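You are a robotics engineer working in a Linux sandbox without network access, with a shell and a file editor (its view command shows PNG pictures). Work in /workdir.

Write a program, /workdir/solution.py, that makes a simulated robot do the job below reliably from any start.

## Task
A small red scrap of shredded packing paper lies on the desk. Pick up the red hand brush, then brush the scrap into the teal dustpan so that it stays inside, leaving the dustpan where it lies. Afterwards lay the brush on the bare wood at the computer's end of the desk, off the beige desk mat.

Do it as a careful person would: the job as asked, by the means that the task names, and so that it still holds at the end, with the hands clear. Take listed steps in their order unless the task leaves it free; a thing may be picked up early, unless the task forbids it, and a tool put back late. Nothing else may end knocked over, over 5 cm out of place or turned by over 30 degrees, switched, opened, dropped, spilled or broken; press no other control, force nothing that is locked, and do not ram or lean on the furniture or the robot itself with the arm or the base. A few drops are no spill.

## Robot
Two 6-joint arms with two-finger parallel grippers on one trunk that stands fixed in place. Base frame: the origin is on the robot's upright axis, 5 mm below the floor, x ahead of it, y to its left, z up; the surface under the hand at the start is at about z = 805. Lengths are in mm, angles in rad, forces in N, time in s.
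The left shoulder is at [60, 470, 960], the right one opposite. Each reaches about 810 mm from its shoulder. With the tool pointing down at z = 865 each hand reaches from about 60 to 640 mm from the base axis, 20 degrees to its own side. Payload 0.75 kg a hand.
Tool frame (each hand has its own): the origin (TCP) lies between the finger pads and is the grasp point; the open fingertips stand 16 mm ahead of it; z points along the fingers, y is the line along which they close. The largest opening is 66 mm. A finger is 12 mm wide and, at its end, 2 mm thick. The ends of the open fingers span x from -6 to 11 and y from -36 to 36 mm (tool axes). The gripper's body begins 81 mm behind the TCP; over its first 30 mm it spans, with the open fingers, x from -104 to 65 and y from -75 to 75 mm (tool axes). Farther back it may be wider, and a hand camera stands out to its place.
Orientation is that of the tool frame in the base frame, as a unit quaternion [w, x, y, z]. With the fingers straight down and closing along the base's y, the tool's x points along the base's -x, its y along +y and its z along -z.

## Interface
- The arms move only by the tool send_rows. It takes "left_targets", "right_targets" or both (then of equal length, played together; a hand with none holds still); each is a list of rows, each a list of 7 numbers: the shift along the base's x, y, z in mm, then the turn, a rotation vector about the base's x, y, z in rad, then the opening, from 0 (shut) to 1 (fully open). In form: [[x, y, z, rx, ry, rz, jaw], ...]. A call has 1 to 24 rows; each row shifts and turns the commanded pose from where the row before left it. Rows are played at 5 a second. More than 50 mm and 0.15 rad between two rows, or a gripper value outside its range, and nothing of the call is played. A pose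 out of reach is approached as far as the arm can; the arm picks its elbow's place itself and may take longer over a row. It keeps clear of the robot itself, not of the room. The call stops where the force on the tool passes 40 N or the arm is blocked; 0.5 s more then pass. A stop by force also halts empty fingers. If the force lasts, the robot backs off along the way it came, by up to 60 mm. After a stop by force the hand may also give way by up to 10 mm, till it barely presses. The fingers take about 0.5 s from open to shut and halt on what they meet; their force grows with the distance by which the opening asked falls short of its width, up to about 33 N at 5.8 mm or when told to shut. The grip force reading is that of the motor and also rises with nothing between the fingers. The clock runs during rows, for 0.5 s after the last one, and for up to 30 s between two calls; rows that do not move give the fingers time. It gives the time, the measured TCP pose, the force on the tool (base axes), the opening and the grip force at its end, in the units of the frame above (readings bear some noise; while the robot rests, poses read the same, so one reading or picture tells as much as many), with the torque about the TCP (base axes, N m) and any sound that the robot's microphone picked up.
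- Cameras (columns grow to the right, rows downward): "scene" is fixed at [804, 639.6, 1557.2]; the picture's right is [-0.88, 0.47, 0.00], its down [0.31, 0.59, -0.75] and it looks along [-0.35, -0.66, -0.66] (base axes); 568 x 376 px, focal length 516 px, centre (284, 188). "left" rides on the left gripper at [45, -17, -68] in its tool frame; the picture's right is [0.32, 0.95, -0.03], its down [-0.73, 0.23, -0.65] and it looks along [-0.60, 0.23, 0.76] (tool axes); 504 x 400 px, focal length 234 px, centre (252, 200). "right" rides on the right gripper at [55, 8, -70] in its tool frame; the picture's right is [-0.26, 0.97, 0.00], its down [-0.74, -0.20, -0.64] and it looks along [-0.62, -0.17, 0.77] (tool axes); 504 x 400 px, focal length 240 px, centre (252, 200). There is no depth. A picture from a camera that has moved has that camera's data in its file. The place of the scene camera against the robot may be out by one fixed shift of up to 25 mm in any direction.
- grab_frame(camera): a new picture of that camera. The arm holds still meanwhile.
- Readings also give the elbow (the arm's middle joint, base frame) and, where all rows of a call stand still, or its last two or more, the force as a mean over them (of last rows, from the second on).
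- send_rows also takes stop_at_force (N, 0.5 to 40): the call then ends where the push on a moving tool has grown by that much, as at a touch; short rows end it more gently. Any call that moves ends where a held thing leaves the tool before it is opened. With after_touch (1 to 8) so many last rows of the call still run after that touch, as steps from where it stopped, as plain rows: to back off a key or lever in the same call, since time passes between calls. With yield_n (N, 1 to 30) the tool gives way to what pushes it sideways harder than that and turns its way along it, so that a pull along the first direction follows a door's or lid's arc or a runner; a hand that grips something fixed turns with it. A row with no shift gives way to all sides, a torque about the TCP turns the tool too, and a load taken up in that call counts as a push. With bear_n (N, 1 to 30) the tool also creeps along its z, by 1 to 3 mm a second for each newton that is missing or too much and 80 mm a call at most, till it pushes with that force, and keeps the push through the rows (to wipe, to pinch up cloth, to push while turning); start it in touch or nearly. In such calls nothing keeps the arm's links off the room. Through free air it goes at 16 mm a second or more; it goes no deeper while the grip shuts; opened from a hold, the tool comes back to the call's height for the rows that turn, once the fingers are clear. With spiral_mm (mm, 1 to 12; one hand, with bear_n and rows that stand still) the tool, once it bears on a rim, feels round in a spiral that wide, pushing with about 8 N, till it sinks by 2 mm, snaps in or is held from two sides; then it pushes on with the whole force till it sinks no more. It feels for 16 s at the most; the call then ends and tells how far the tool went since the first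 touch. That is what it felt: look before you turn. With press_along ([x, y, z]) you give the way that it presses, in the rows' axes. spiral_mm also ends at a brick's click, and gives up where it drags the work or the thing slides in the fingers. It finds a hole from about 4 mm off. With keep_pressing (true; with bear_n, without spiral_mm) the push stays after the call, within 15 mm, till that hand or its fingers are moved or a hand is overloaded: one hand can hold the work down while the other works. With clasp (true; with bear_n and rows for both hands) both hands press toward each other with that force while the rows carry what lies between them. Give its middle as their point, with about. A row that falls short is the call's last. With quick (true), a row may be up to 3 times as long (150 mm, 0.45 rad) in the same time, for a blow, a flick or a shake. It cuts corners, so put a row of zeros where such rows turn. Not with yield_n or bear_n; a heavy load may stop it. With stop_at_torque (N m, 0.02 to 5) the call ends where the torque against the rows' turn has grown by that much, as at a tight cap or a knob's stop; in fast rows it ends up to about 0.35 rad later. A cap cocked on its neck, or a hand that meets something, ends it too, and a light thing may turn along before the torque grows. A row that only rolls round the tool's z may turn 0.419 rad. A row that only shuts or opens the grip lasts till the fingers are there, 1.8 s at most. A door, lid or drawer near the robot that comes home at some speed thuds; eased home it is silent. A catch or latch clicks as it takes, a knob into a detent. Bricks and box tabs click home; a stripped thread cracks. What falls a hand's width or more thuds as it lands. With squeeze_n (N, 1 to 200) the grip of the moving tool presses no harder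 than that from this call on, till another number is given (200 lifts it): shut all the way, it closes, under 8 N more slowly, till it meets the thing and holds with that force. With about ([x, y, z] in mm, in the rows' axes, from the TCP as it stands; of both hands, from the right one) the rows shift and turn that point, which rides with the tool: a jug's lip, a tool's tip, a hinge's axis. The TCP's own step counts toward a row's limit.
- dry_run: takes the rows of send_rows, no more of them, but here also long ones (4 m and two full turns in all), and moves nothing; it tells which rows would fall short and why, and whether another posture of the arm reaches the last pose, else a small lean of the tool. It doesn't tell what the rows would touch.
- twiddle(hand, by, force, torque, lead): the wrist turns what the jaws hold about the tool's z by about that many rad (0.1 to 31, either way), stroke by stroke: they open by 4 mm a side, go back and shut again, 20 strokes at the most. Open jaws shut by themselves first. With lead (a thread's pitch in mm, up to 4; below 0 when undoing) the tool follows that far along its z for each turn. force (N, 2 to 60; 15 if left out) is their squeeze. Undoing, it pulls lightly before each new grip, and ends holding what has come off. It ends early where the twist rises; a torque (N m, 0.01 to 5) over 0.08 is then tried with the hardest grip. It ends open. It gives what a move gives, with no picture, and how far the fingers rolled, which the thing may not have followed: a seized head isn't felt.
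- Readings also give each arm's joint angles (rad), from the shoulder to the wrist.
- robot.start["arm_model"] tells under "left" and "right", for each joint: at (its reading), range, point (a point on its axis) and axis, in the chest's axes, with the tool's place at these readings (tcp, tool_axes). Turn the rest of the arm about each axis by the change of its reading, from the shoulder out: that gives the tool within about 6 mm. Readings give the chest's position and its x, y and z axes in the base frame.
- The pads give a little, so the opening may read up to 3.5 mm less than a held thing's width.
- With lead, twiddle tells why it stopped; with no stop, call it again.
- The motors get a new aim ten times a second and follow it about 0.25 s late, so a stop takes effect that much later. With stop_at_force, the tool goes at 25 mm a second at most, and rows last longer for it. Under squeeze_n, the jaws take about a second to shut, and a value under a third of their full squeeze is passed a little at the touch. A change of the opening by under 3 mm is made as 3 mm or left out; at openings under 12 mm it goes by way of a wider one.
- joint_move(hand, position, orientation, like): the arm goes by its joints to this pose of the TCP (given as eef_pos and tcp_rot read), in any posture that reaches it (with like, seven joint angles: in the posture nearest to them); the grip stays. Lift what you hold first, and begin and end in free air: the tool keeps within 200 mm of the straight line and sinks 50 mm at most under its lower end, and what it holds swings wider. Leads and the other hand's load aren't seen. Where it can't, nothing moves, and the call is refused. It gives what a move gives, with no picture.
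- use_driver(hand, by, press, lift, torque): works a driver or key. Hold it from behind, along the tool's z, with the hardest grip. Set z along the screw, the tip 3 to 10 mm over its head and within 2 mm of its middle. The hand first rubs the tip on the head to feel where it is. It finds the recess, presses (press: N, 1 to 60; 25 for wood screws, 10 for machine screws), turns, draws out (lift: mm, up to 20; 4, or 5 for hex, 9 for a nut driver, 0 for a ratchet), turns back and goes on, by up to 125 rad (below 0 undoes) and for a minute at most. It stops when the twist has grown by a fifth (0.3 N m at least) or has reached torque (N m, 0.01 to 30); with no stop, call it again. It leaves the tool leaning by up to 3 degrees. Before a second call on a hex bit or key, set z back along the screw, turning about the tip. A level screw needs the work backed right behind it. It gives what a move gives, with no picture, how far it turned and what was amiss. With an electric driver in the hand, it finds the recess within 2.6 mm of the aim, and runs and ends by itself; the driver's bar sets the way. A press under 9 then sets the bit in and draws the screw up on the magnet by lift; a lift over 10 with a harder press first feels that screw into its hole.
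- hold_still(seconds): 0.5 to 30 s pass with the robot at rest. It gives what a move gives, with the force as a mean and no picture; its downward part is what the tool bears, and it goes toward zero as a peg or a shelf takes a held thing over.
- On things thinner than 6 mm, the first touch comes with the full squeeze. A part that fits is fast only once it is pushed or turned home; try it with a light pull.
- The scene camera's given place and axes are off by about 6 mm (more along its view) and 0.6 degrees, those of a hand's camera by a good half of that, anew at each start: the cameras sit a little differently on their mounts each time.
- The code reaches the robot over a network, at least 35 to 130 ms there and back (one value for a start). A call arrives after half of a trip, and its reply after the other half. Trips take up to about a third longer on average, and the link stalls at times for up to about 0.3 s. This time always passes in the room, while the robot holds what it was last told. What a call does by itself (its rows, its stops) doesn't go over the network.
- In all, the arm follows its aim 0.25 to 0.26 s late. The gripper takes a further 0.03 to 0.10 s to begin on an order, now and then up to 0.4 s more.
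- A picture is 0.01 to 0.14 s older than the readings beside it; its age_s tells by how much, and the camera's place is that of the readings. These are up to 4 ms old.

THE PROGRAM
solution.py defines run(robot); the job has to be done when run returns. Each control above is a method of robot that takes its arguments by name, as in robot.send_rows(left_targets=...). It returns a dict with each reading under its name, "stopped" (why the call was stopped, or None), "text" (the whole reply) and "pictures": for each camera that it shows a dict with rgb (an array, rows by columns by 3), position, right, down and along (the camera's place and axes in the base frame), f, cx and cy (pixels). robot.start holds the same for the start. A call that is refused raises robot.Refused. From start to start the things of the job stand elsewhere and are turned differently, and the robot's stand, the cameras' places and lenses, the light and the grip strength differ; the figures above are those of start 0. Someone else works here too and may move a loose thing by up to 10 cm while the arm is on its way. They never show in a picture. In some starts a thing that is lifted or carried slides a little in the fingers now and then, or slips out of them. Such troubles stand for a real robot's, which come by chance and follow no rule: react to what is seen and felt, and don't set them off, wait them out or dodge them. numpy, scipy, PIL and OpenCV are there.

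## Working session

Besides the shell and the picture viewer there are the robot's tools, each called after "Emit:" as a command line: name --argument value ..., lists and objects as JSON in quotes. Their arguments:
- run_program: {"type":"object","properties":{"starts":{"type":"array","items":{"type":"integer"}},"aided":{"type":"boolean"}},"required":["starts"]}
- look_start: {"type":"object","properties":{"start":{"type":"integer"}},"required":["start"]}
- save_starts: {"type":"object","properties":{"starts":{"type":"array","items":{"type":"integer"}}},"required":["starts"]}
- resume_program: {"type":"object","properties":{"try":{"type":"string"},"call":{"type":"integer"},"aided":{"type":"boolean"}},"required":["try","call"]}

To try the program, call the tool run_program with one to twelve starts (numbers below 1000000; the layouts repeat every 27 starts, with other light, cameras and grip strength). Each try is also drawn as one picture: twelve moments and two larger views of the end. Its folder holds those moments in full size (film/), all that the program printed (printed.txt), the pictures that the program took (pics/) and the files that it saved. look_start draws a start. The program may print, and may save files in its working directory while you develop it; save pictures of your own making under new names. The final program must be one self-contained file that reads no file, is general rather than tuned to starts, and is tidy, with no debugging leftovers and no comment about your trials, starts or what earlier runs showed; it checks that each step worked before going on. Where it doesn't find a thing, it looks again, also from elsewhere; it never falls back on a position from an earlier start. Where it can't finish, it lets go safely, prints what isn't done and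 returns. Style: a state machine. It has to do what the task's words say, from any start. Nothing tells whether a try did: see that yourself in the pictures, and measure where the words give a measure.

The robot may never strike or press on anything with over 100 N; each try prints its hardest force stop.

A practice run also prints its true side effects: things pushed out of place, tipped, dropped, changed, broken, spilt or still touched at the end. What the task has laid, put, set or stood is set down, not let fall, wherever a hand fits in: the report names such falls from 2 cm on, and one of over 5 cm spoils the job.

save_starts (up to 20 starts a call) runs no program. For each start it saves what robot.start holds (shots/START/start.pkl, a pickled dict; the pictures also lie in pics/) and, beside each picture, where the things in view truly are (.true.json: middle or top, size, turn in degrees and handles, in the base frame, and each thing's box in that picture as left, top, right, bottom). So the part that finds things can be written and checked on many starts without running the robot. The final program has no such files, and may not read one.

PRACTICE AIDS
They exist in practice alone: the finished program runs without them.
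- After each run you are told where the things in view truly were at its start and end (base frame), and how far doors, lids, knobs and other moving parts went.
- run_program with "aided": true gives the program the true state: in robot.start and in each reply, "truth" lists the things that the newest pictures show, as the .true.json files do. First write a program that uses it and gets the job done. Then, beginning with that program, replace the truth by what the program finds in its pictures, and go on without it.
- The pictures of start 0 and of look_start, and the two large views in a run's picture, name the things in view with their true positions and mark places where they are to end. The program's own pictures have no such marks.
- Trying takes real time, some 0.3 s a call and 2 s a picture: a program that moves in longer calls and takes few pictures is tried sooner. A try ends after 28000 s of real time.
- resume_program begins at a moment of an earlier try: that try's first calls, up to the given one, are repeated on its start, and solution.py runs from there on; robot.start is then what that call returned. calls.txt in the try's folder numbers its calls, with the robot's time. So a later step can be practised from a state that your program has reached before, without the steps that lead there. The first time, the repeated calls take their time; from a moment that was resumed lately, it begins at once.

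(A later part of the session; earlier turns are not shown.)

```bash
cd /workdir; for r in 235 262 289 105 132 83 110 96 107; do echo == $r; cut -c1-110 runs/051_start$r/camp.txt | sed 's/np.float[0-9]*//' | uniq | tr '\n' ';' | sed 's/;X/\nX/g; s/;reset/\nreset/g; s/  */ /g' | cut -c1-330; echo; done
```

```text
== 235
 missed 347 -47 139 0 None 8; only seen 265 -88 10; missed 266 -89 141 0 None 11; only seen 261 -168 14; only seen 261 -168 15; only seen 261 -168 16; only seen -33 -163 18; only seen -31 -161 20; only seen -40 13 22; missed -2 41 90 0 None 25; missed -2 41 90 0 ('0 32', (0.43)) 26
X 1 14 11 -14 32 83 14 0 -40 13 115 0 > -2 41 90 0 | 0 0 0
reset 0 144 102 -19 2 -2 41 90 0 > -22 5 95 0 | 0 0 0; peek 37; uncover 40
X 1 22 2 -18 40 115 14 0 -22 5 95 0 > -3 -50 90 0 | 0 0 0; at end -13 12 68 0 | 0 0 0
reset 1 102 3 -18 4 -3 -50 90 0 > -13 13 67 0 | 0 0 0; missed -13 21 59 0 ('-12 25', (0.65)) 45; disturbed X 1 22 4 -26 26 108 40 0 -13 13 67 0 > -13 21 59 0 | 0 0 0; disturbed X 1 22 4 -26 38 104 40 0 -13 21 59 0 > 5 33 60 8 | 0 0 0
reset 0 147 82 -28 -5 5 33 60 8 > -10 19 64 0 | 0 0 0; missed -1 40 99 9 None 52; disturbed X 1 30 2 -18 19 92 14 0 -10 19 64 0 > -1 40 99 9 | 1 0 0; missed -1 40 99 9 None 53
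X 1 22 4 -26 22 92 14 0 -1 40 99 9 > 51 67 97 0 | 0 0 0;in the pan;

== 262
 only seen 263 -91 10; missed 261 -92 140 0 None 11; only seen 259 -174 13; only seen 258 -174 14; only seen 257 -173 18; only seen 257 -173 22; only seen 249 -171 26; only seen 250 -171 30; only seen 249 -171 34; only seen 250 -171 38; only seen 250 -172 42; only seen 249 -172 46; only seen 249 -172 50; only seen 249 -172 54;

== 289
 only seen 263 -89 10; missed 264 -89 141 0 ('264 -90', (0.22)) 11; missed 260 -180 11 0 None 12; only seen 260 -180 14; only seen -38 -173 16; only seen -57 -37 19; missed -54 -31 132 0 None 20; disturbed reset 0 135 -86 -21 5 -57 -37 128 0 > -54 -31 132 0 | 0 0 0; missed -54 -31 132 0 None 21; missed -54 -31 132 0 ('-55 -28', 
reset 0 148 -89 -34 2 -54 -31 132 0 > -42 -9 133 0 | 0 0 0; only seen -43 -7 25; at end -11 50 142 0 | 0 0 0; missed -11 50 142 0 None 26; missed -11 50 142 0 None 27
X 1 30 7 -18 46 103 14 0 -42 -9 133 0 > -11 50 142 0 | 0 0 0; missed -11 50 142 0 None 28; at end -21 38 136 0 | 0 0 0; missed -21 38 136 0 None 29
reset 0 133 95 -30 29 -11 50 142 0 > -29 34 137 0 | 0 0 0; missed -27 36 136 0 None 31; at end -8 41 119 0 | 0 0 0; missed -8 41 119 0 None 32; missed -8 41 119 0 None 33
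X 1 14 2 -36 38 111 14 0 -29 34 137 0 > -8 41 119 0 | 0 0 0; missed -3 39 90 0 None 34; disturbed X 1 30 11 -14 28 95 14 1 -8 41 119 0 > -3 39 90 0 | 7 -1 -1; at end -3 39 89 0 | 0 0 0; missed -3 39 89 0 None 35; missed -3 39 89 0 None 36
X 1 30 11 -14 28 95 14 1 -8 41 119 0 > -3 39 89 0 | 0 0 0; at end -16 17 109 0 | 0 0 0; missed -16 17 109 0 None 38
reset 0 133 104 -15 20 -3 39 89 0 > -20 15 114 0 | 0 0 0; missed -17 17 123 0 None 40; at end 25 53 11 10 | 0 0 0
X 1 22 2 -18 33 110 40 0 -20 15 114 0 > 25 53 11 10 | 0 0 0; at end -18 28 147 0 | 0 0 0; missed -18 28 147 0 None 44
reset 0 140 83 -32 1 25 53 11 10 > -37 15 140 0 | 0 0 0; missed -33 22 114 0 None 46; disturbed X 1 14 11 -14 35 86 14 0 -37 15 140 0 > -33 22 114 0 | 0 0 0; missed -33 22 114 0 None 47; missed -30 22 114 0 None 48; at end -3 45 90 0 | 0 0 0; missed -3 45 90 0 None 49; missed -3 45 90 0 None 50
X 1 22 7 -18 34 84 14 0 -33 22 114 0 > -3 45 90 0 | 0 0 0; missed -3 45 90 0 ('-2 50', (0.45)) 51; at end -4 45 97 0 | -18 -5 -3; missed -4 45 97 0 None 52
X 1 22 4 -26 29 83 40 0 -3 45 90 0 > 9 58 93 10 | -19 -5 -3; at end -20 26 117 0 | 0 0 0; missed -20 26 117 0 None 55
reset 0 129 102 -25 17 9 58 93 10 > -23 25 124 0 | 0 0 0; missed -18 29 126 0 ('-16 27', (0.34)) 57; disturbed X 1 30 4 -26 35 95 14 0 -23 25 124 0 > -18 29 126 0 | 0 0 0; at end 3 62 156 7 | 0 1 0; missed 3 62 156 7 None 60
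X 1 22 2 -18 35 116 14 1 -18 29 126 0 > 3 62 156 7 | 0 1 0; at end 1 55 154 6 | 0 0 0; missed 1 55 154 6 None 63; missed 1 54 154 6 None 64
reset 0 155 95 -17 9 3 62 156 7 > 1 54 154 6 | 0 0 0; disturbed reset 0 148 88 -40 -5 1 54 154 6 > 0 44 121 8 | 11 -10 2; missed 1 45 120 5 None 67; at end 24 40 121 10 | 0 0 0; missed 24 40 121 10 None 68
X 1 14 11 -14 41 120 14 0 0 44 121 8 > 25 43 120 10 | 0 0 0; at end -13 11 136 0 | 0 0 0; missed -13 11 136 0 None 71
reset 0 143 82 -27 -10 25 43 120 10 > -21 6 143 0 | 0 0 0; disturbed X 1 30 7 -18 23 111 14 1 -21 6 143 0 > -1 21 101 81 | 0 0 0;TROUBLE approach a pose is out of the left arm's reach 74; at end 24 63 132 170 | 0 0 0; missed 24 63 132 170 None 77
X 1 14 7 -18 42 83 14 1 -1 21 101 81 > 25 63 132 170 | 0 0 0; regrip 78; missed 25 63 132 170 None 81; at end -30 11 133 180 | 0 0 0; missed -30 11 133 180 None 82
reset 0 130 100 -32 -5 25 63 132 170 > -32 10 132 180 | 0 0 0; missed -30 12 144 180 None 84; at end -24 18 137 180 | 0 0 0; missed -24 18 137 180 None 85
reset 0 118 -85 -15 22 -32 10 132 180 > -12 26 116 180 | 0 0 0; regrip 86; missed -13 35 121 180 None 89; disturbed X 1 22 11 -14 24 116 14 1 -12 26 116 180 > -13 35 121 180 | 0 0 0; missed -13 35 121 180 None 90; at end -29 13 156 180 | 0 0 0; missed -29 13 156 180 None 92
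reset 0 153 81 -41 -4 -13 35 121 180 > -32 8 155 180 | 0 0 0;

== 105
 missed -51 8 23 0 None 18; disturbed reset 2 138 170 -37 -10 -51 8 23 0 > -51 8 23 0 | 0 0 0; missed -51 8 23 0 None 19; peek 26; uncover 26
reset 0 121 -93 -27 21 -51 8 23 0 > -74 -26 30 0 | 0 0 0;stuck -74 -26; only seen -85 45 30; missed -110 80 36 0 None 35; only seen -24 77 37; only seen -27 77 38;TROUBLE approach a pose is out of the left arm's reach 38; disturbed reset 0 163 102 -35 -8 -27 77 9 0 > -25 76 8 0 | 1 -5 1; peek 46; uncover 46; only seen -44 11 47
reset 0 163 102 -35 -8 -27 77 9 0 > -44 11 164 0 | 0 0 -1
X 1 22 2 -36 31 106 14 0 -44 11 164 0 > -8 48 120 0 | -7 -2 -2
reset 0 151 90 -33 4 -8 48 120 0 > -29 7 154 0 | 0 0 0; missed -30 8 153 0 None 58; at end -2 34 90 0 | 0 0 0; missed -2 34 90 0 None 59; missed -2 34 90 0 None 60
X 1 22 11 -14 37 82 14 0 -29 7 154 0 > -2 34 90 0 | 0 0 0; missed -2 34 90 0 None 61; at end -9 7 89 0 | 0 0 0; missed -9 7 89 0 None 62; missed -25 -21 104 0 None 63
reset 0 160 94 -15 -10 -2 34 90 0 > -25 -21 104 0 | 0 0 0; at end -2 -12 90 0 | 0 0 0; missed -2 -12 90 0 None 66; missed -2 -12 90 0 None 67
X 1 22 2 -36 48 119 14 0 -25 -21 104 0 > -2 -12 90 0 | 0 0 0; missed -2 -12 90 0 None 68; at end -3 -7 91 0 | 0 0 0; missed -3 -7 91 0 None 69; missed -35 -11 92 0 None 70
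X 1 22 7 -18 47 119 14 1 -2 -12 90 0 > -35 -11 92 0 | 0 0 0; missed -34 -16 93 0 ('73 -410', (0.26)) 71; disturbed reset 0 155 -93 -16 24 -35 -11 92 0 > -34 -16 93 0 | 0 0 0; missed -34 -16 93 0 ('73 -409', (0.28)) 72; at end -11 17 95 1 | 0 0 0; missed -11 17 95 1 None 74
reset 0 159 -101 -15 14 -34 -16 93 0 > -11 24 93 0 | 0 0 0; at end -6 37 91 0 | -4 -3 1; missed -6 37 91 0 None 77; missed -6 37 91 0 None 78
X 1 22 2 -18 43 80 40 0 -11 24 93 0 > -6 37 91 0 | -4 -3 1; missed -6 39 90 0 None 79; at end -3 42 90 0 | 0 0 0; missed -3 42 90 0 None 80; missed -3 42 90 0 None 81
X 1 14 7 -18 35 84 40 0 -6 37 91 0 > -3 42 90 0 | 0 0 0; regrip 81; only seen -26 19 87
reset 0 139 92 -24 21 -2 48 90 0 > -26 19 112 0 | 0 0 0; peek 94; only seen -18 23 95
X 1 22 11 -14 31 96 40 0 -26 19 112 0 > -18 23 78 6 | 0 0 0;

== 132
 missed -49 16 86 0 None 15; only seen -52 33 17; disturbed X 1 14 2 -36 42 103 14 0 -49 16 85 0 > -51 31 77 0 | 0 0 0; only seen -52 34 18;TROUBLE approach left hand out of reach, approached as far as the arm can 18; only seen -51 33 21; at end 1 68 151 6 | 0 0 0; missed 1 68 151 6 None 22
X 1 22 2 -18 33 102 14 0 -49 34 78 0 > 4 74 161 7 | 0 0 0; only seen 196 -181 27
reset 0 162 83 -19 27 4 74 161 7 > 196 -181 59 7 | 0 0 0; only seen 368 176 28; only seen -21 29 32; only seen -19 28 33; peek 39; uncover 42; missed -4 -2 87 0 ('-3 0', (0.22)) 43
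X 1 14 11 -14 44 85 40 0 -21 29 168 7 > -4 -2 87 0 | 0 0 0
reset 1 174 -12 -30 6 -4 -2 87 0 > -32 5 83 0 | 0 0 0; disturbed X 1 22 2 -36 46 107 14 1 -32 5 83 0 > -2 3 90 0 | 50 14 -9; peek 56; uncover 59; missed -53 11 110 0 ('-55 85', (0.35)) 60
X 1 22 2 -36 46 107 14 1 -32 5 83 0 > -53 11 110 0 | -23 74 -14;stuck -53 11;stuck -23 79; peek 82; uncover 85
reset 0 153 90 -14 31 -3 54 90 0 > -70 67 91 0 | -52 39 1; disturbed reset 2 127 179 -14 -11 -70 67 91 0 > 64 46 87 0 | -77 175 36; peek 93; uncover 93;TROUBLE uncover the scrap is not in sight 100;

== 83
 missed 376 -89 37 0 None 12; peek 23; uncover 26; only seen -32 -199 28; only seen -59 -76 31
reset 0 160 -96 -21 -2 -58 -77 24 0 > -20 4 166 0 | 2 0 0
X 1 22 11 -14 38 80 14 0 -20 4 166 0 > -16 2 88 0 | 0 0 0
reset 1 128 14 -41 21 -16 2 88 0 > -31 24 38 0 | 0 0 0; disturbed X 1 30 2 -36 35 82 14 1 -31 24 38 0 > -26 28 37 0 | 0 0 0; at end -2 101 90 1 | 0 0 0; missed -2 101 90 1 ('-2 105', (0.49)) 44; missed -2 102 90 1 ('-2 106', (0.45)) 45
X 1 22 2 -36 40 90 14 0 -26 28 37 0 > -2 102 90 1 | 0 0 0;TROUBLE approach a pose is out of the left arm's reach 45;TROUBLE approach left hand out of reach, approached as far as the arm can 46; peek 51; uncover 51;TROUBLE uncover a pose is out of the left arm's reach 51; peek 56; uncover 56;TROUBLE uncover a pose is out of the l

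== 110
 missed 376 -89 37 0 ('393 178', (0.2)) 8; missed 310 -155 172 0 None 9; missed -25 -164 103 0 None 16
reset 0 134 -105 -20 22 -63 -1 132 0 > -22 24 130 0 | 0 0 0; missed -11 93 136 0 ('-12 94', (0.2)) 28
X 1 30 2 -36 45 98 14 0 -22 24 130 0 > -11 93 136 0 | 1 0 0;TROUBLE approach a pose is out of the left arm's reach 28
reset 0 147 102 -42 13 -11 93 136 0 > -36 17 109 0 | 0 0 0; missed -36 17 109 0 None 36; at end -2 38 89 0 | 0 0 0; missed -2 38 89 0 None 37; missed -4 35 89 0 None 38
X 1 22 7 -18 45 105 40 0 -36 17 109 0 > -4 35 89 0 | 0 0 0; missed -4 35 89 0 None 39; at end -15 20 91 0 | 0 0 0; missed -15 20 91 0 None 40; missed -30 0 116 0 None 41
reset 0 149 88 -25 2 -4 35 89 0 > -30 0 116 0 | 0 0 0; missed -26 4 134 0 None 42; disturbed X 1 22 7 -18 41 115 14 0 -30 0 116 0 > -26 4 134 0 | 0 0 0; missed -26 4 134 0 None 43; missed -21 0 131 0 None 44; disturbed X 1 22 11 -14 28 88 14 0 -26 4 134 0 > -21 0 131 0 | 0 0 0; missed -21 0 131 0 ('-20 -3', (0.2)) 45; missed -21
X 1 22 4 -26 46 103 14 0 -21 0 131 0 > -11 42 142 0 | 0 0 0; missed -11 43 143 0 None 49; at end -15 30 154 0 | 0 0 0; missed -15 30 154 0 None 50; missed -15 30 154 0 None 51
reset 0 149 94 -33 -1 -11 42 142 0 > -15 30 154 0 | 0 0 0; missed -51 -11 147 0 None 52; disturbed X 1 22 7 -18 35 104 14 0 -15 30 154 0 > -51 -11 147 0 | 0 0 0; missed -51 -11 147 0 None 53; missed -49 -9 138 0 None 54; at end -28 27 140 0 | 0 0 0; missed -28 27 140 0 None 55
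reset 0 141 -82 -29 26 -51 -11 147 0 > -28 29 139 0 | 0 0 0; missed -28 29 139 0 None 57; at end 3 66 136 172 | 0 0 0; missed 3 66 136 172 None 58
X 1 22 2 -18 32 98 14 0 -28 29 139 0 > 8 75 165 171 | 0 0 0; missed 41 115 178 172 None 60; disturbed reset 0 159 94 -15 2 8 75 165 171 > 41 115 178 172 | 0 0 0; missed 41 115 178 173 None 61;TROUBLE approach left hand out of reach, approached as far as the arm can 61;TROUBLE approach left hand out of reach, approached as far as

== 96
X 0 14 4 -26 10 90 14 0 -40 -29 154 0 > 21 -26 103 10 | 0 0 0; at end -15 -34 79 0 | 0 0 0; missed -15 -34 79 0 None 13
reset 0 -87 -79 -33 -40 21 -26 103 10 > -23 -36 78 0 | 0 0 0
X 0 14 2 -18 18 83 40 0 -23 -36 78 0 > 26 -22 148 10 | 0 0 0; missed 26 -20 147 10 None 19; disturbed reset 0 -83 -102 -37 -16 26 -22 148 10 > 26 -20 147 10 | 4 1 2; missed 26 -20 147 10 None 20
reset 0 -78 -81 -41 -46 26 -20 147 10 > -43 -38 140 0 | 0 0 0; at end -7 -1 112 0 | 9 2 2; missed -7 -1 112 0 None 26
X 0 30 7 -18 27 93 14 1 -43 -38 140 0 > 11 -3 168 10 | 12 3 2
reset 1 -119 -14 -20 -37 11 -3 168 10 > -11 -35 151 5 | 0 0 0
X 0 30 4 -26 42 89 14 0 -11 -35 151 5 > 18 -9 95 10 | 0 0 0; regrip 34; missed 18 -10 95 10 None 37; at end -26 -24 90 0 | 0 0 0; missed -26 -24 90 0 None 38
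reset 0 -71 -88 -39 -33 18 -10 95 10 > -33 -29 88 0 | 0 0 0
X 0 14 11 -14 30 74 14 0 -33 -29 88 0 > -10 -16 127 0 | 2 1 0; missed -10 -16 127 0 None 44; at end -8 -14 119 0 | 0 0 0; missed -8 -14 119 0 ('-11 -9', (0.66)) 45; missed -8 -14 119 0 ('-10 -10', (0.61)) 46
X 0 14 4 -26 23 83 40 0 -10 -16 127 0 > -8 -14 119 0 | 0 0 0; missed -8 -14 119 0 None 47
reset 0 -62 -95 -41 -28 -8 -14 119 0 > -40 -27 107 0 | 0 0 0; at end -3 -2 89 0 | 4 0 1
X 0 14 11 -14 24 100 14 1 -40 -27 107 0 > 0 -2 88 10 | 10 1 3; missed 0 -2 88 10 None 53
X 0 22 11 -14 10 74 14 1 0 -2 88 10 > 6 -3 101 10 | 0 0 0
reset 0 -70 -84 -32 -22 6 -3 101 10 > -22 -15 86 0 | 0 0 0; missed -4 6 94 0 None 63
X 0 14 7 -18 43 83 14 0 -22 -15 86 0 > -4 6 94 0 | 3 1 -1; regrip 63; at end -27 -18 109 0 | 0 0 0; missed -27 -18 109 0 ('-25 -19', (0.97)) 67
reset 1 -122 -1 -24 -25 -4 6 94 0 > -28 -18 109 0 | 0 0 0
X 0 30 7 -18 11 70 14 0 -28 -18 109 0 > -4 -19 98 0 | 0 0 0; regrip 72
reset 1 -115 -9 -23 -47 -4 -19 98 0 > -12 -49 138 0 | 0 0 0; at end -9 -20 124 2 | 0 0 0; missed -9 -20 124 2 ('-70 -133', (0.3)) 79
X 0 22 11 -14 27 96 14 1 -12 -49 138 0 > -9 -19 127 0 | 0 0 0; at end -13 -39 171 0 | 0 0 0; missed -13 -39 171 0 None 82
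reset 1 -101 -12 -18 -39 -9 -19 127 0 > -13 -40 171 0 | 0 0 0;

== 107
X 0 22 11 -14 12 74 40 0 -28 -17 62 0 > 11 -13 125 10 | 0 0 0
reset 0 -48 -86 -16 -40 11 -13 125 10 > -10 -32 101 0 | 0 0 0
X 0 22 11 -14 15 72 40 0 -10 -32 101 0 > 30 -20 170 10 | 1 0 0
reset 0 -67 -88 -19 -43 30 -20 170 10 > -21 -37 162 0 | 0 0 0
X 0 30 4 -26 12 98 14 0 -21 -37 162 0 > 39 -22 22 10 | 0 0 0
reset 0 -82 -91 -30 -29 39 -22 22 10 > -32 -26 24 0 | 0 0 0; only seen -36 -158 30; only seen -36 -158 31
X 0 22 7 -18 26 90 40 0 -32 -26 24 0 > -36 -158 100 10 | 0 0 0
reset 0 -48 -88 -16 -30 24 9 73 10 > -9 -22 73 0 | 0 0 0; at end -8 -12 75 0 | 0 0 0; missed -8 -12 75 0 ('-9 -17', (0.79)) 38; missed -8 -12 75 0 ('-10 -17', (0.77)) 39
X 0 30 11 -14 27 95 40 0 -9 -22 73 0 > -8 -12 75 0 | 0 0 0
X 0 14 4 -26 35 91 14 0 -8 -12 75 0 > 27 19 87 10 | 0 0 0; only seen -91 -160 45; only seen -92 -160 46
reset 0 -75 -80 -42 -13 27 19 87 10 > -92 -160 100 0 | 0 0 0;TROUBLE sweep the brush is not where it should be 51; missed -43 -67 81 0 None 52;TROUBLE find_scrap the brush is not where it should be 56; missed -43 -67 81 0 None 58;TROUBLE sweep the brush is not where it should be 62; missed -43 -67 81 0 None 63;TROUBLE find_scrap
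```

```bash
cd /workdir; ls; ls dev src; wc -l src/*.py
```

```text
dev
pics
runs
shots
solution.py
src
start0
dev:
__pycache__
again.py
build.py
cal.py
camp.py
crops.pkl
crops.py
data
data.py
e1.py
e10.py
e11.py
e12.py
e13.py
e14.py
e15.py
e16.py
e17.py
e18.py
e19.py
e2.py
e20.py
e21.py
e3.py
e4.py
e5.py
e6.py
e7.py
e8.py
e9.py
ex.py
good_050.py
hook.py
kin.py
lag.py
lay.py
log.sh
m.png
m1.png
m2.png
mont.py
paths.py
pics.py
pm.py
rake.py
rect.py
res.py
rig.py
rl.py
shape.py
spy.py
sub.py
sweep.py
truth.py
tw.py
vlib.py
wlib.py
xlib.py
ylib.py
zlib_.py

src:
00_head.py
10_arm.py
20_view.py
30_world.py
40_plan.py
50_job.py
   89 src/00_head.py
   90 src/10_arm.py
  159 src/20_view.py
  311 src/30_world.py
  341 src/40_plan.py
  441 src/50_job.py
 1431 total
```

```bash
cd /workdir; cat src/00_head.py src/10_arm.py src/20_view.py
```

```text
"""Brush a scrap of paper into a dustpan, then lay the brush on the bare wood.

The left hand works the brush and the right hand carries the camera that watches it.
Held by the end of its handle, the brush hinges between the finger pads, so its front
bristles stay on the desk under their own weight. Every picture of the dustpan and the
brush also refines the calibration of the arms and cameras. Lengths are in mm; angles
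are in rad, except for those of the brush and of the plans, which are in degrees.
"""
import heapq
import itertools
from dataclasses import dataclass

import cv2
import numpy as np
from scipy import ndimage
from scipy.spatial.transform import Rotation


class Trouble(Exception):
    """A step did not work."""


# ---------------------------------------------------------------- geometry

DOWN = np.diag([-1.0, 1.0, -1.0])


def frame(rotation, position):
    out = np.tile(np.eye(4), (*np.shape(rotation)[:-2], 1, 1))
    out[..., :3, :3], out[..., :3, 3] = rotation, position
    return out


def nudge(step):
    """The frame of a shift and a rotation vector."""
    return frame(cv2.Rodrigues(np.array(step[3:], float))[0], step[:3])


def turn_of(rotation):
    return Rotation.from_matrix(rotation).as_rotvec()


def difference(goal, start):
    """The shift and turn, in base axes, that lead from one frame to another."""
    return np.r_[goal[:3, 3] - start[:3, 3], turn_of(goal[:3, :3] @ start[:3, :3].T)]


def advance(start, step):
    return frame(nudge(step)[:3, :3] @ start[:3, :3], start[:3, 3] + step[:3])


def raised(pose, height):
    return frame(pose[:3, :3], pose[:3, 3] + [0, 0, height])


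def apply(pose, points):
    return np.asarray(points) @ np.swapaxes(pose[..., :3, :3], -1, -2) + (pose[:3, 3] if pose.ndim == 2 else pose[:, None, :3, 3])


def spin(degrees, axis, toward):
    """Rotations that turn one axis toward another."""
    out = np.tile(np.eye(3), (*np.shape(degrees), 1, 1))
    cosine, sine = np.cos(np.radians(degrees)), np.sin(np.radians(degrees))
    out[..., axis, axis] = out[..., toward, toward] = cosine
    out[..., toward, axis], out[..., axis, toward] = sine, -sine
    return out


def attitude(heading, pitch=0.0, lean=0.0):
    """Rotations by a heading, then a lean about that heading, then a nose-down pitch."""
    return spin(heading, 0, 1) @ spin(lean, 1, 2) @ spin(pitch, 2, 0)


def direction(degrees):
    return np.stack([np.cos(np.radians(degrees)), np.sin(np.radians(degrees))], -1)


def bearing(vector):
    return np.degrees(np.arctan2(vector[1], vector[0]))


def wrap(degrees):
    return (degrees + 180) % 360 - 180


def length(vectors):
    return np.linalg.norm(vectors, axis=-1)


# ---------------------------------------------------------------- arms

class Arm:
    """One arm's kinematics and its motion, with an allowance for the joints' friction."""

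    JOINTS = [0, 1, 3, 4, 5, 6]
    PLAY = np.array([0.003, 0.021, 0.009, 0.006, 0.007, 0.003])
    WRIST = 200.0

    def __init__(self, robot, hand):
        self.robot, self.hand = robot, hand
        model = robot.start["arm_model"][hand]
        chest = np.array(robot.start["chest position"])
        self.zero = np.array(model["at"])[self.JOINTS]
        self.limits = np.array(model["range"])[self.JOINTS]
        self.points = np.array(model["point"])[self.JOINTS] + chest
        axes = np.array(model["axis"])[self.JOINTS]
        self.axes = axes / length(axes)[:, None]
        tool_axes = Rotation.from_matrix(np.array(model["tool_axes"]).T).as_matrix()
        self.tool = frame(tool_axes, model["tcp"] + chest)
        self.shoulder = self.points[1]
        self.bias = np.zeros(6)
        self.trend = np.zeros(6)
        self.jaw = 1.0
        self.read(robot.start)
        self.command = self.home = self.measured
        self.aim = self.joints

    def read(self, reply):
        w, x, y, z = reply[self.hand + "_tcp_rot"]
        rotation = Rotation.from_quat([x, y, z, w]).as_matrix()
        self.measured = frame(rotation, reply[self.hand + "_eef_pos"])
        angles = np.array(reply[self.hand + "_joint angles"])[self.JOINTS]
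        self.joints = self.inverse(self.measured, angles)[0]
        self.width = reply[self.hand + "_grip_width"]

    def links(self, joints):
        poses = [np.eye(4)]
        for axis, point, angle in zip(self.axes, self.points, joints - self.zero):
            rotation = cv2.Rodrigues(axis * angle)[0]
            poses.append(poses[-1] @ frame(rotation, point - rotation @ point))
        return poses

    def forward(self, joints):
        return self.links(joints)[-1] @ self.tool

    def inverse(self, goal, joints):
        """The joint angles near the given ones that reach a pose, and the remaining error."""
        weight = np.repeat([1.0, self.WRIST], 3)
        for _ in range(60):
            links = self.links(joints)
            pose = links[-1] @ self.tool
            error = difference(goal, pose) * weight
            if length(error) < 0.01:
                break
            axes = np.array([link[:3, :3] @ axis for link, axis in zip(links, self.axes)])
            points = np.array([apply(link, point) for link, point in zip(links, self.points)])
            slope = np.hstack([np.cross(axes, pose[:3, 3] - points), axes]) * weight
            step = np.linalg.solve(slope @ slope.T + 4 * np.eye(6), slope @ error)
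            joints = np.clip(joints + step / max(1, np.abs(step).max() / 0.3), *self.limits.T)
        return joints, length(error)

    def send(self, rows, quick=False):
        for first in range(0, len(rows), 24):
            batch = [[*map(float, row), self.jaw] for row in rows[first:first + 24]]
            reply = self.robot.send_rows(**{self.hand + "_targets": batch}, quick=quick)
            self.read(reply)
            trouble = reply["stopped"] or next((key for key in reply if "out of reach" in key), None)
            if trouble:
                self.command, self.aim = self.measured, self.joints
                raise Trouble(trouble)

    def follow(self, path, quick=False):
        """Run through joint angles, and learn from where the joints come to rest."""
        rows = []
        for joints in path:
            self.trend = np.clip(self.trend + (joints - self.aim) / 0.001, -1, 1)
            command = self.forward(joints + self.bias + self.PLAY * self.trend)
            step = difference(command, self.command)
            parts = int(max(length(step[:3]) / 49, length(step[3:]) / 0.149) / (3 if quick else 1)) + 1
            rows += [step / parts] * parts
            self.command, self.aim = command, joints
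        self.send(rows, quick)
        self.bias -= 0.5 * np.clip(self.joints - self.aim, -0.04, 0.04)

    def set_jaw(self, opening):
        self.jaw = float(opening)
        self.send(np.zeros((3, 6)))


# ---------------------------------------------------------------- pictures

def loft(sections, chamfer):
    """The corners of a convex part, from its sections (x, half width, bottom, top)."""
    flat = 1 - chamfer
    ring = {(a * y, b * z) for y, z in ((1, flat), (flat, 1)) for a in (-1, 1) for b in (-1, 1)}
    return np.array([[x, y * half, (low + high + z * (high - low)) / 2]
                     for x, half, low, high in sections for y, z in sorted(ring)], float)


# The dustpan's origin is the middle of its lip, and x leads into it.
# The brush's origin, its tip, is the front edge of its bristles, and x leads ahead.
SHAPES = {
    "pan": [("teal", loft([(3, 122, 0, 2), (161, 122, 0, 47), (215, 122, 0, 48)], 0)),
            ("teal", loft([(206, 12, 32, 52), (333, 10, 44, 62), (341, 3, 52, 54)], 0.55)),
            ("dark", loft([(0, 121, 1, 1.5), (45, 121, 6, 7)], 0))],
    "brush": [("red", loft([(2, 13, 46, 59), (-35, 17, 45, 60), (-156, 17.5, 46, 58)], 0.3)),
              ("red", loft([(-133, 11.5, 48, 68), (-265, 10, 55, 78), (-278, 5, 63, 71)], 0.5))],
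}
TUFTS = [("straw", loft([(6, 22, 0, 48), (-156, 22, 0, 48)], 0))]


class View:
    """A picture of a hand's camera, split into the colours that matter."""

    def __init__(self, hand, picture, arms):
        self.hand = hand
        self.joints = {name: arm.joints for name, arm in arms.items()}
        axes = np.array([picture["right"], picture["down"], picture["along"]]).T
        self.mount = np.linalg.inv(arms[hand].measured) @ frame(Rotation.from_matrix(axes).as_matrix(), picture["position"])
        self.focal = picture["f"]
        self.centre = np.array([picture["cx"], picture["cy"]]) - 0.5
        rgb = cv2.GaussianBlur(np.asarray(picture["rgb"], np.float32), (0, 0), 0.7)
        value = rgb.max(2)
        grey = (value < 0.45 * np.percentile(value, 85)) & (np.ptp(rgb, axis=2) < 0.25 * value)
        if grey.sum() > 2000:
            cast = rgb[grey].mean(0)
            rgb *= cast.mean() / cast
        self.rgb = rgb
        self.white = np.percentile(rgb.max(2), 85)
        logs = np.log(rgb + 8)
        self.red, self.yellow = logs[..., 0] - logs[..., 1], logs[..., 1] - logs[..., 2]
        self.masks = {
            "teal": (self.red < -0.16) & (self.yellow > -0.1 + 0.2 * self.red),
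            "red": self.red - 0.5 * np.maximum(self.yellow, 0) > 0.36,
            "dark": (rgb.max(2) < 0.52 * self.white) & (np.abs(self.red) < 0.16),
        }
        self.outlines = {colour: self.outline(mask) for colour, mask in self.masks.items()}

    def project(self, points):
        """The pixels of points in the camera's frame."""
        return self.centre + self.focal * points[..., :2] / np.maximum(points[..., 2:], 10)

    def on_plane(self, camera, pixels, height):
        """Where the rays through pixels meet a level plane."""
        flat = (np.asarray(pixels, float) - self.centre) / self.focal
        rays = flat @ camera[:3, :2].T + camera[:3, 2]
        return camera[:2, 3] + rays[..., :2] * (height - camera[2, 3]) / np.minimum(rays[..., 2:], -0.05)

    @staticmethod
    def sample(image, pixels):
        pixels = pixels.astype(np.float32)
        return cv2.remap(image.astype(np.float32), pixels[..., 0], pixels[..., 1], cv2.INTER_LINEAR)

    def outline(self, mask):
        """Points and outward normals where a mask borders on something bright."""
        contours = cv2.findContours(mask.astype(np.uint8), cv2.RETR_LIST, cv2.CHAIN_APPROX_NONE)[0]
        kept = [contour[::2, 0] for contour in contours if len(contour) > 50]
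        if not kept:
            return np.zeros((0, 2)), np.zeros((0, 2))
        points = np.vstack(kept)
        slope = np.stack(np.gradient(cv2.GaussianBlur(mask.astype(np.float32), (0, 0), 1.5))[::-1], -1)
        normals = -slope[points[:, 1], points[:, 0]]
        normals /= length(normals)[:, None] + 1e-6
        offsets = np.linspace(-2, 3, 11)
        profile = self.sample(self.rgb, points[:, None] + offsets[:, None] * normals[:, None])
        inner, outer = profile[:, :1], profile[:, -1:]
        contrast = ((outer - inner) ** 2).sum(2)
        share = np.clip(((profile - inner) * (outer - inner)).sum(2) / (contrast + 1), 0, 1)
        points = points + normals * (3.25 - 0.5 * share.sum(1))[:, None]
        clear = (outer.max((1, 2)) > 0.52 * self.white) & (contrast[:, 0] > (0.2 * self.white) ** 2)
        return points[clear], normals[clear]

    def silhouette(self, shape, pose):
        image = np.zeros(self.red.shape, np.uint8)
        for _, corners in shape:
            cv2.fillConvexPoly(image, cv2.convexHull(self.project(apply(pose, corners)).round().astype(np.int32)), 1)
        return image

    def hide(self, shape, pose, colours):
        """Forget the outlines of these colours where a shape stands before them."""
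        zone = cv2.dilate(self.silhouette(shape, pose), np.ones((15, 15), np.uint8))
        for colour in colours:
            points, normals = self.outlines[colour]
            kept = self.sample(zone, points[None])[0] == 0 if len(points) else []
            self.outlines[colour] = points[kept], normals[kept]

    def match(self, shape, colour, pose):
        """Pair each outline point with the nearest edge of a shape that faces the same way.

        Gives the distances to those edges, their parts across the edges, and how those
        parts change with a step of the shape.
        """
        points, normals = self.outlines[colour]
        hulls = [corners[cv2.convexHull(self.project(apply(pose, corners)).astype(np.float32),
                                        returnPoints=False)[:, 0]]
                 for part_colour, corners in shape if part_colour == colour]
        starts = apply(pose, np.vstack(hulls))
        ends = apply(pose, np.vstack([np.roll(hull, -1, 0) for hull in hulls]))
        edges = self.project(ends) - self.project(starts)
        outward = edges[:, ::-1] * [1, -1] / (length(edges)[:, None] + 1e-6)
        offset = points[:, None] - self.project(starts)
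        along = np.clip((offset * edges).sum(2) / (length(edges) ** 2 + 1e-6), 0, 1)
        distance = length(offset - along[..., None] * edges) + 1e3 * (normals @ outward.T < 0.8)
        each, nearest = np.arange(len(points)), distance.argmin(1)
        starts, ends, outward = starts[nearest], ends[nearest], outward[nearest]
        share = along[each, nearest, None]
        share = share * starts[:, 2:] / (share * starts[:, 2:] + (1 - share) * ends[:, 2:])
        spots = starts + share * (ends - starts)
        depth = np.maximum(spots[:, 2:], 10)
        pull = (np.c_[outward, -(outward * spots[:, :2] / depth).sum(1)] * self.focal / depth) @ pose[:3, :3]
        slope = np.c_[pull, np.cross(apply(np.linalg.inv(pose), spots), pull)]
        return distance[each, nearest], (offset[each, nearest] * outward).sum(1), slope

    def fit(self, shape, pose, spread):
        """Fit a shape to the outlines, from a pose in the camera's frame with that covariance."""
        step, stiffness = np.zeros(6), np.linalg.inv(spread)
        colour = shape[0][0]
        for gate in (45, 35, 25, 18, 12, 8, 6, 4, 3, 3):
            information, force = np.zeros((6, 6)), -stiffness @ step
            for each in {part[0] for part in shape} if gate <= 6 else [colour]:
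                distance, error, slope = self.match(shape, each, pose @ nudge(step))
                weight = np.maximum(1 - (distance / gate) ** 2, 0) ** 2 / max(2.0, gate / 3) ** 2
                information += slope.T * weight @ slope
                force += slope.T * weight @ error
            step = step + np.linalg.solve(information + stiffness, force)
        pose = pose @ nudge(step)
        hits = (self.match(shape, colour, pose)[0] < 2).sum()
        zone = cv2.dilate(self.silhouette(shape, pose), np.ones((25, 25), np.uint8))
        nearby = self.sample(zone, self.outlines[colour][0][None]).sum() if hits else 1
        hull = cv2.convexHull(self.project(apply(pose, np.vstack([part[1] for part in shape]))).astype(np.float32))
        return Fit(step, information, hits, hits / max(nearby, 1), 2.2 * hits / cv2.arcLength(hull, True),
                   np.sqrt(step @ stiffness @ step))


@dataclass
class Fit:
    step: np.ndarray
    information: np.ndarray
    hits: int           # outline points that lie on the shape
    agreement: float    # their share of the outline points round about
    coverage: float     # the share of the shape's outline that they cover
    surprise: float     # the step, in standard deviations

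    @property
    def good(self):
        return self.hits >= 30 and self.agreement > 0.6 and self.surprise < 7
```

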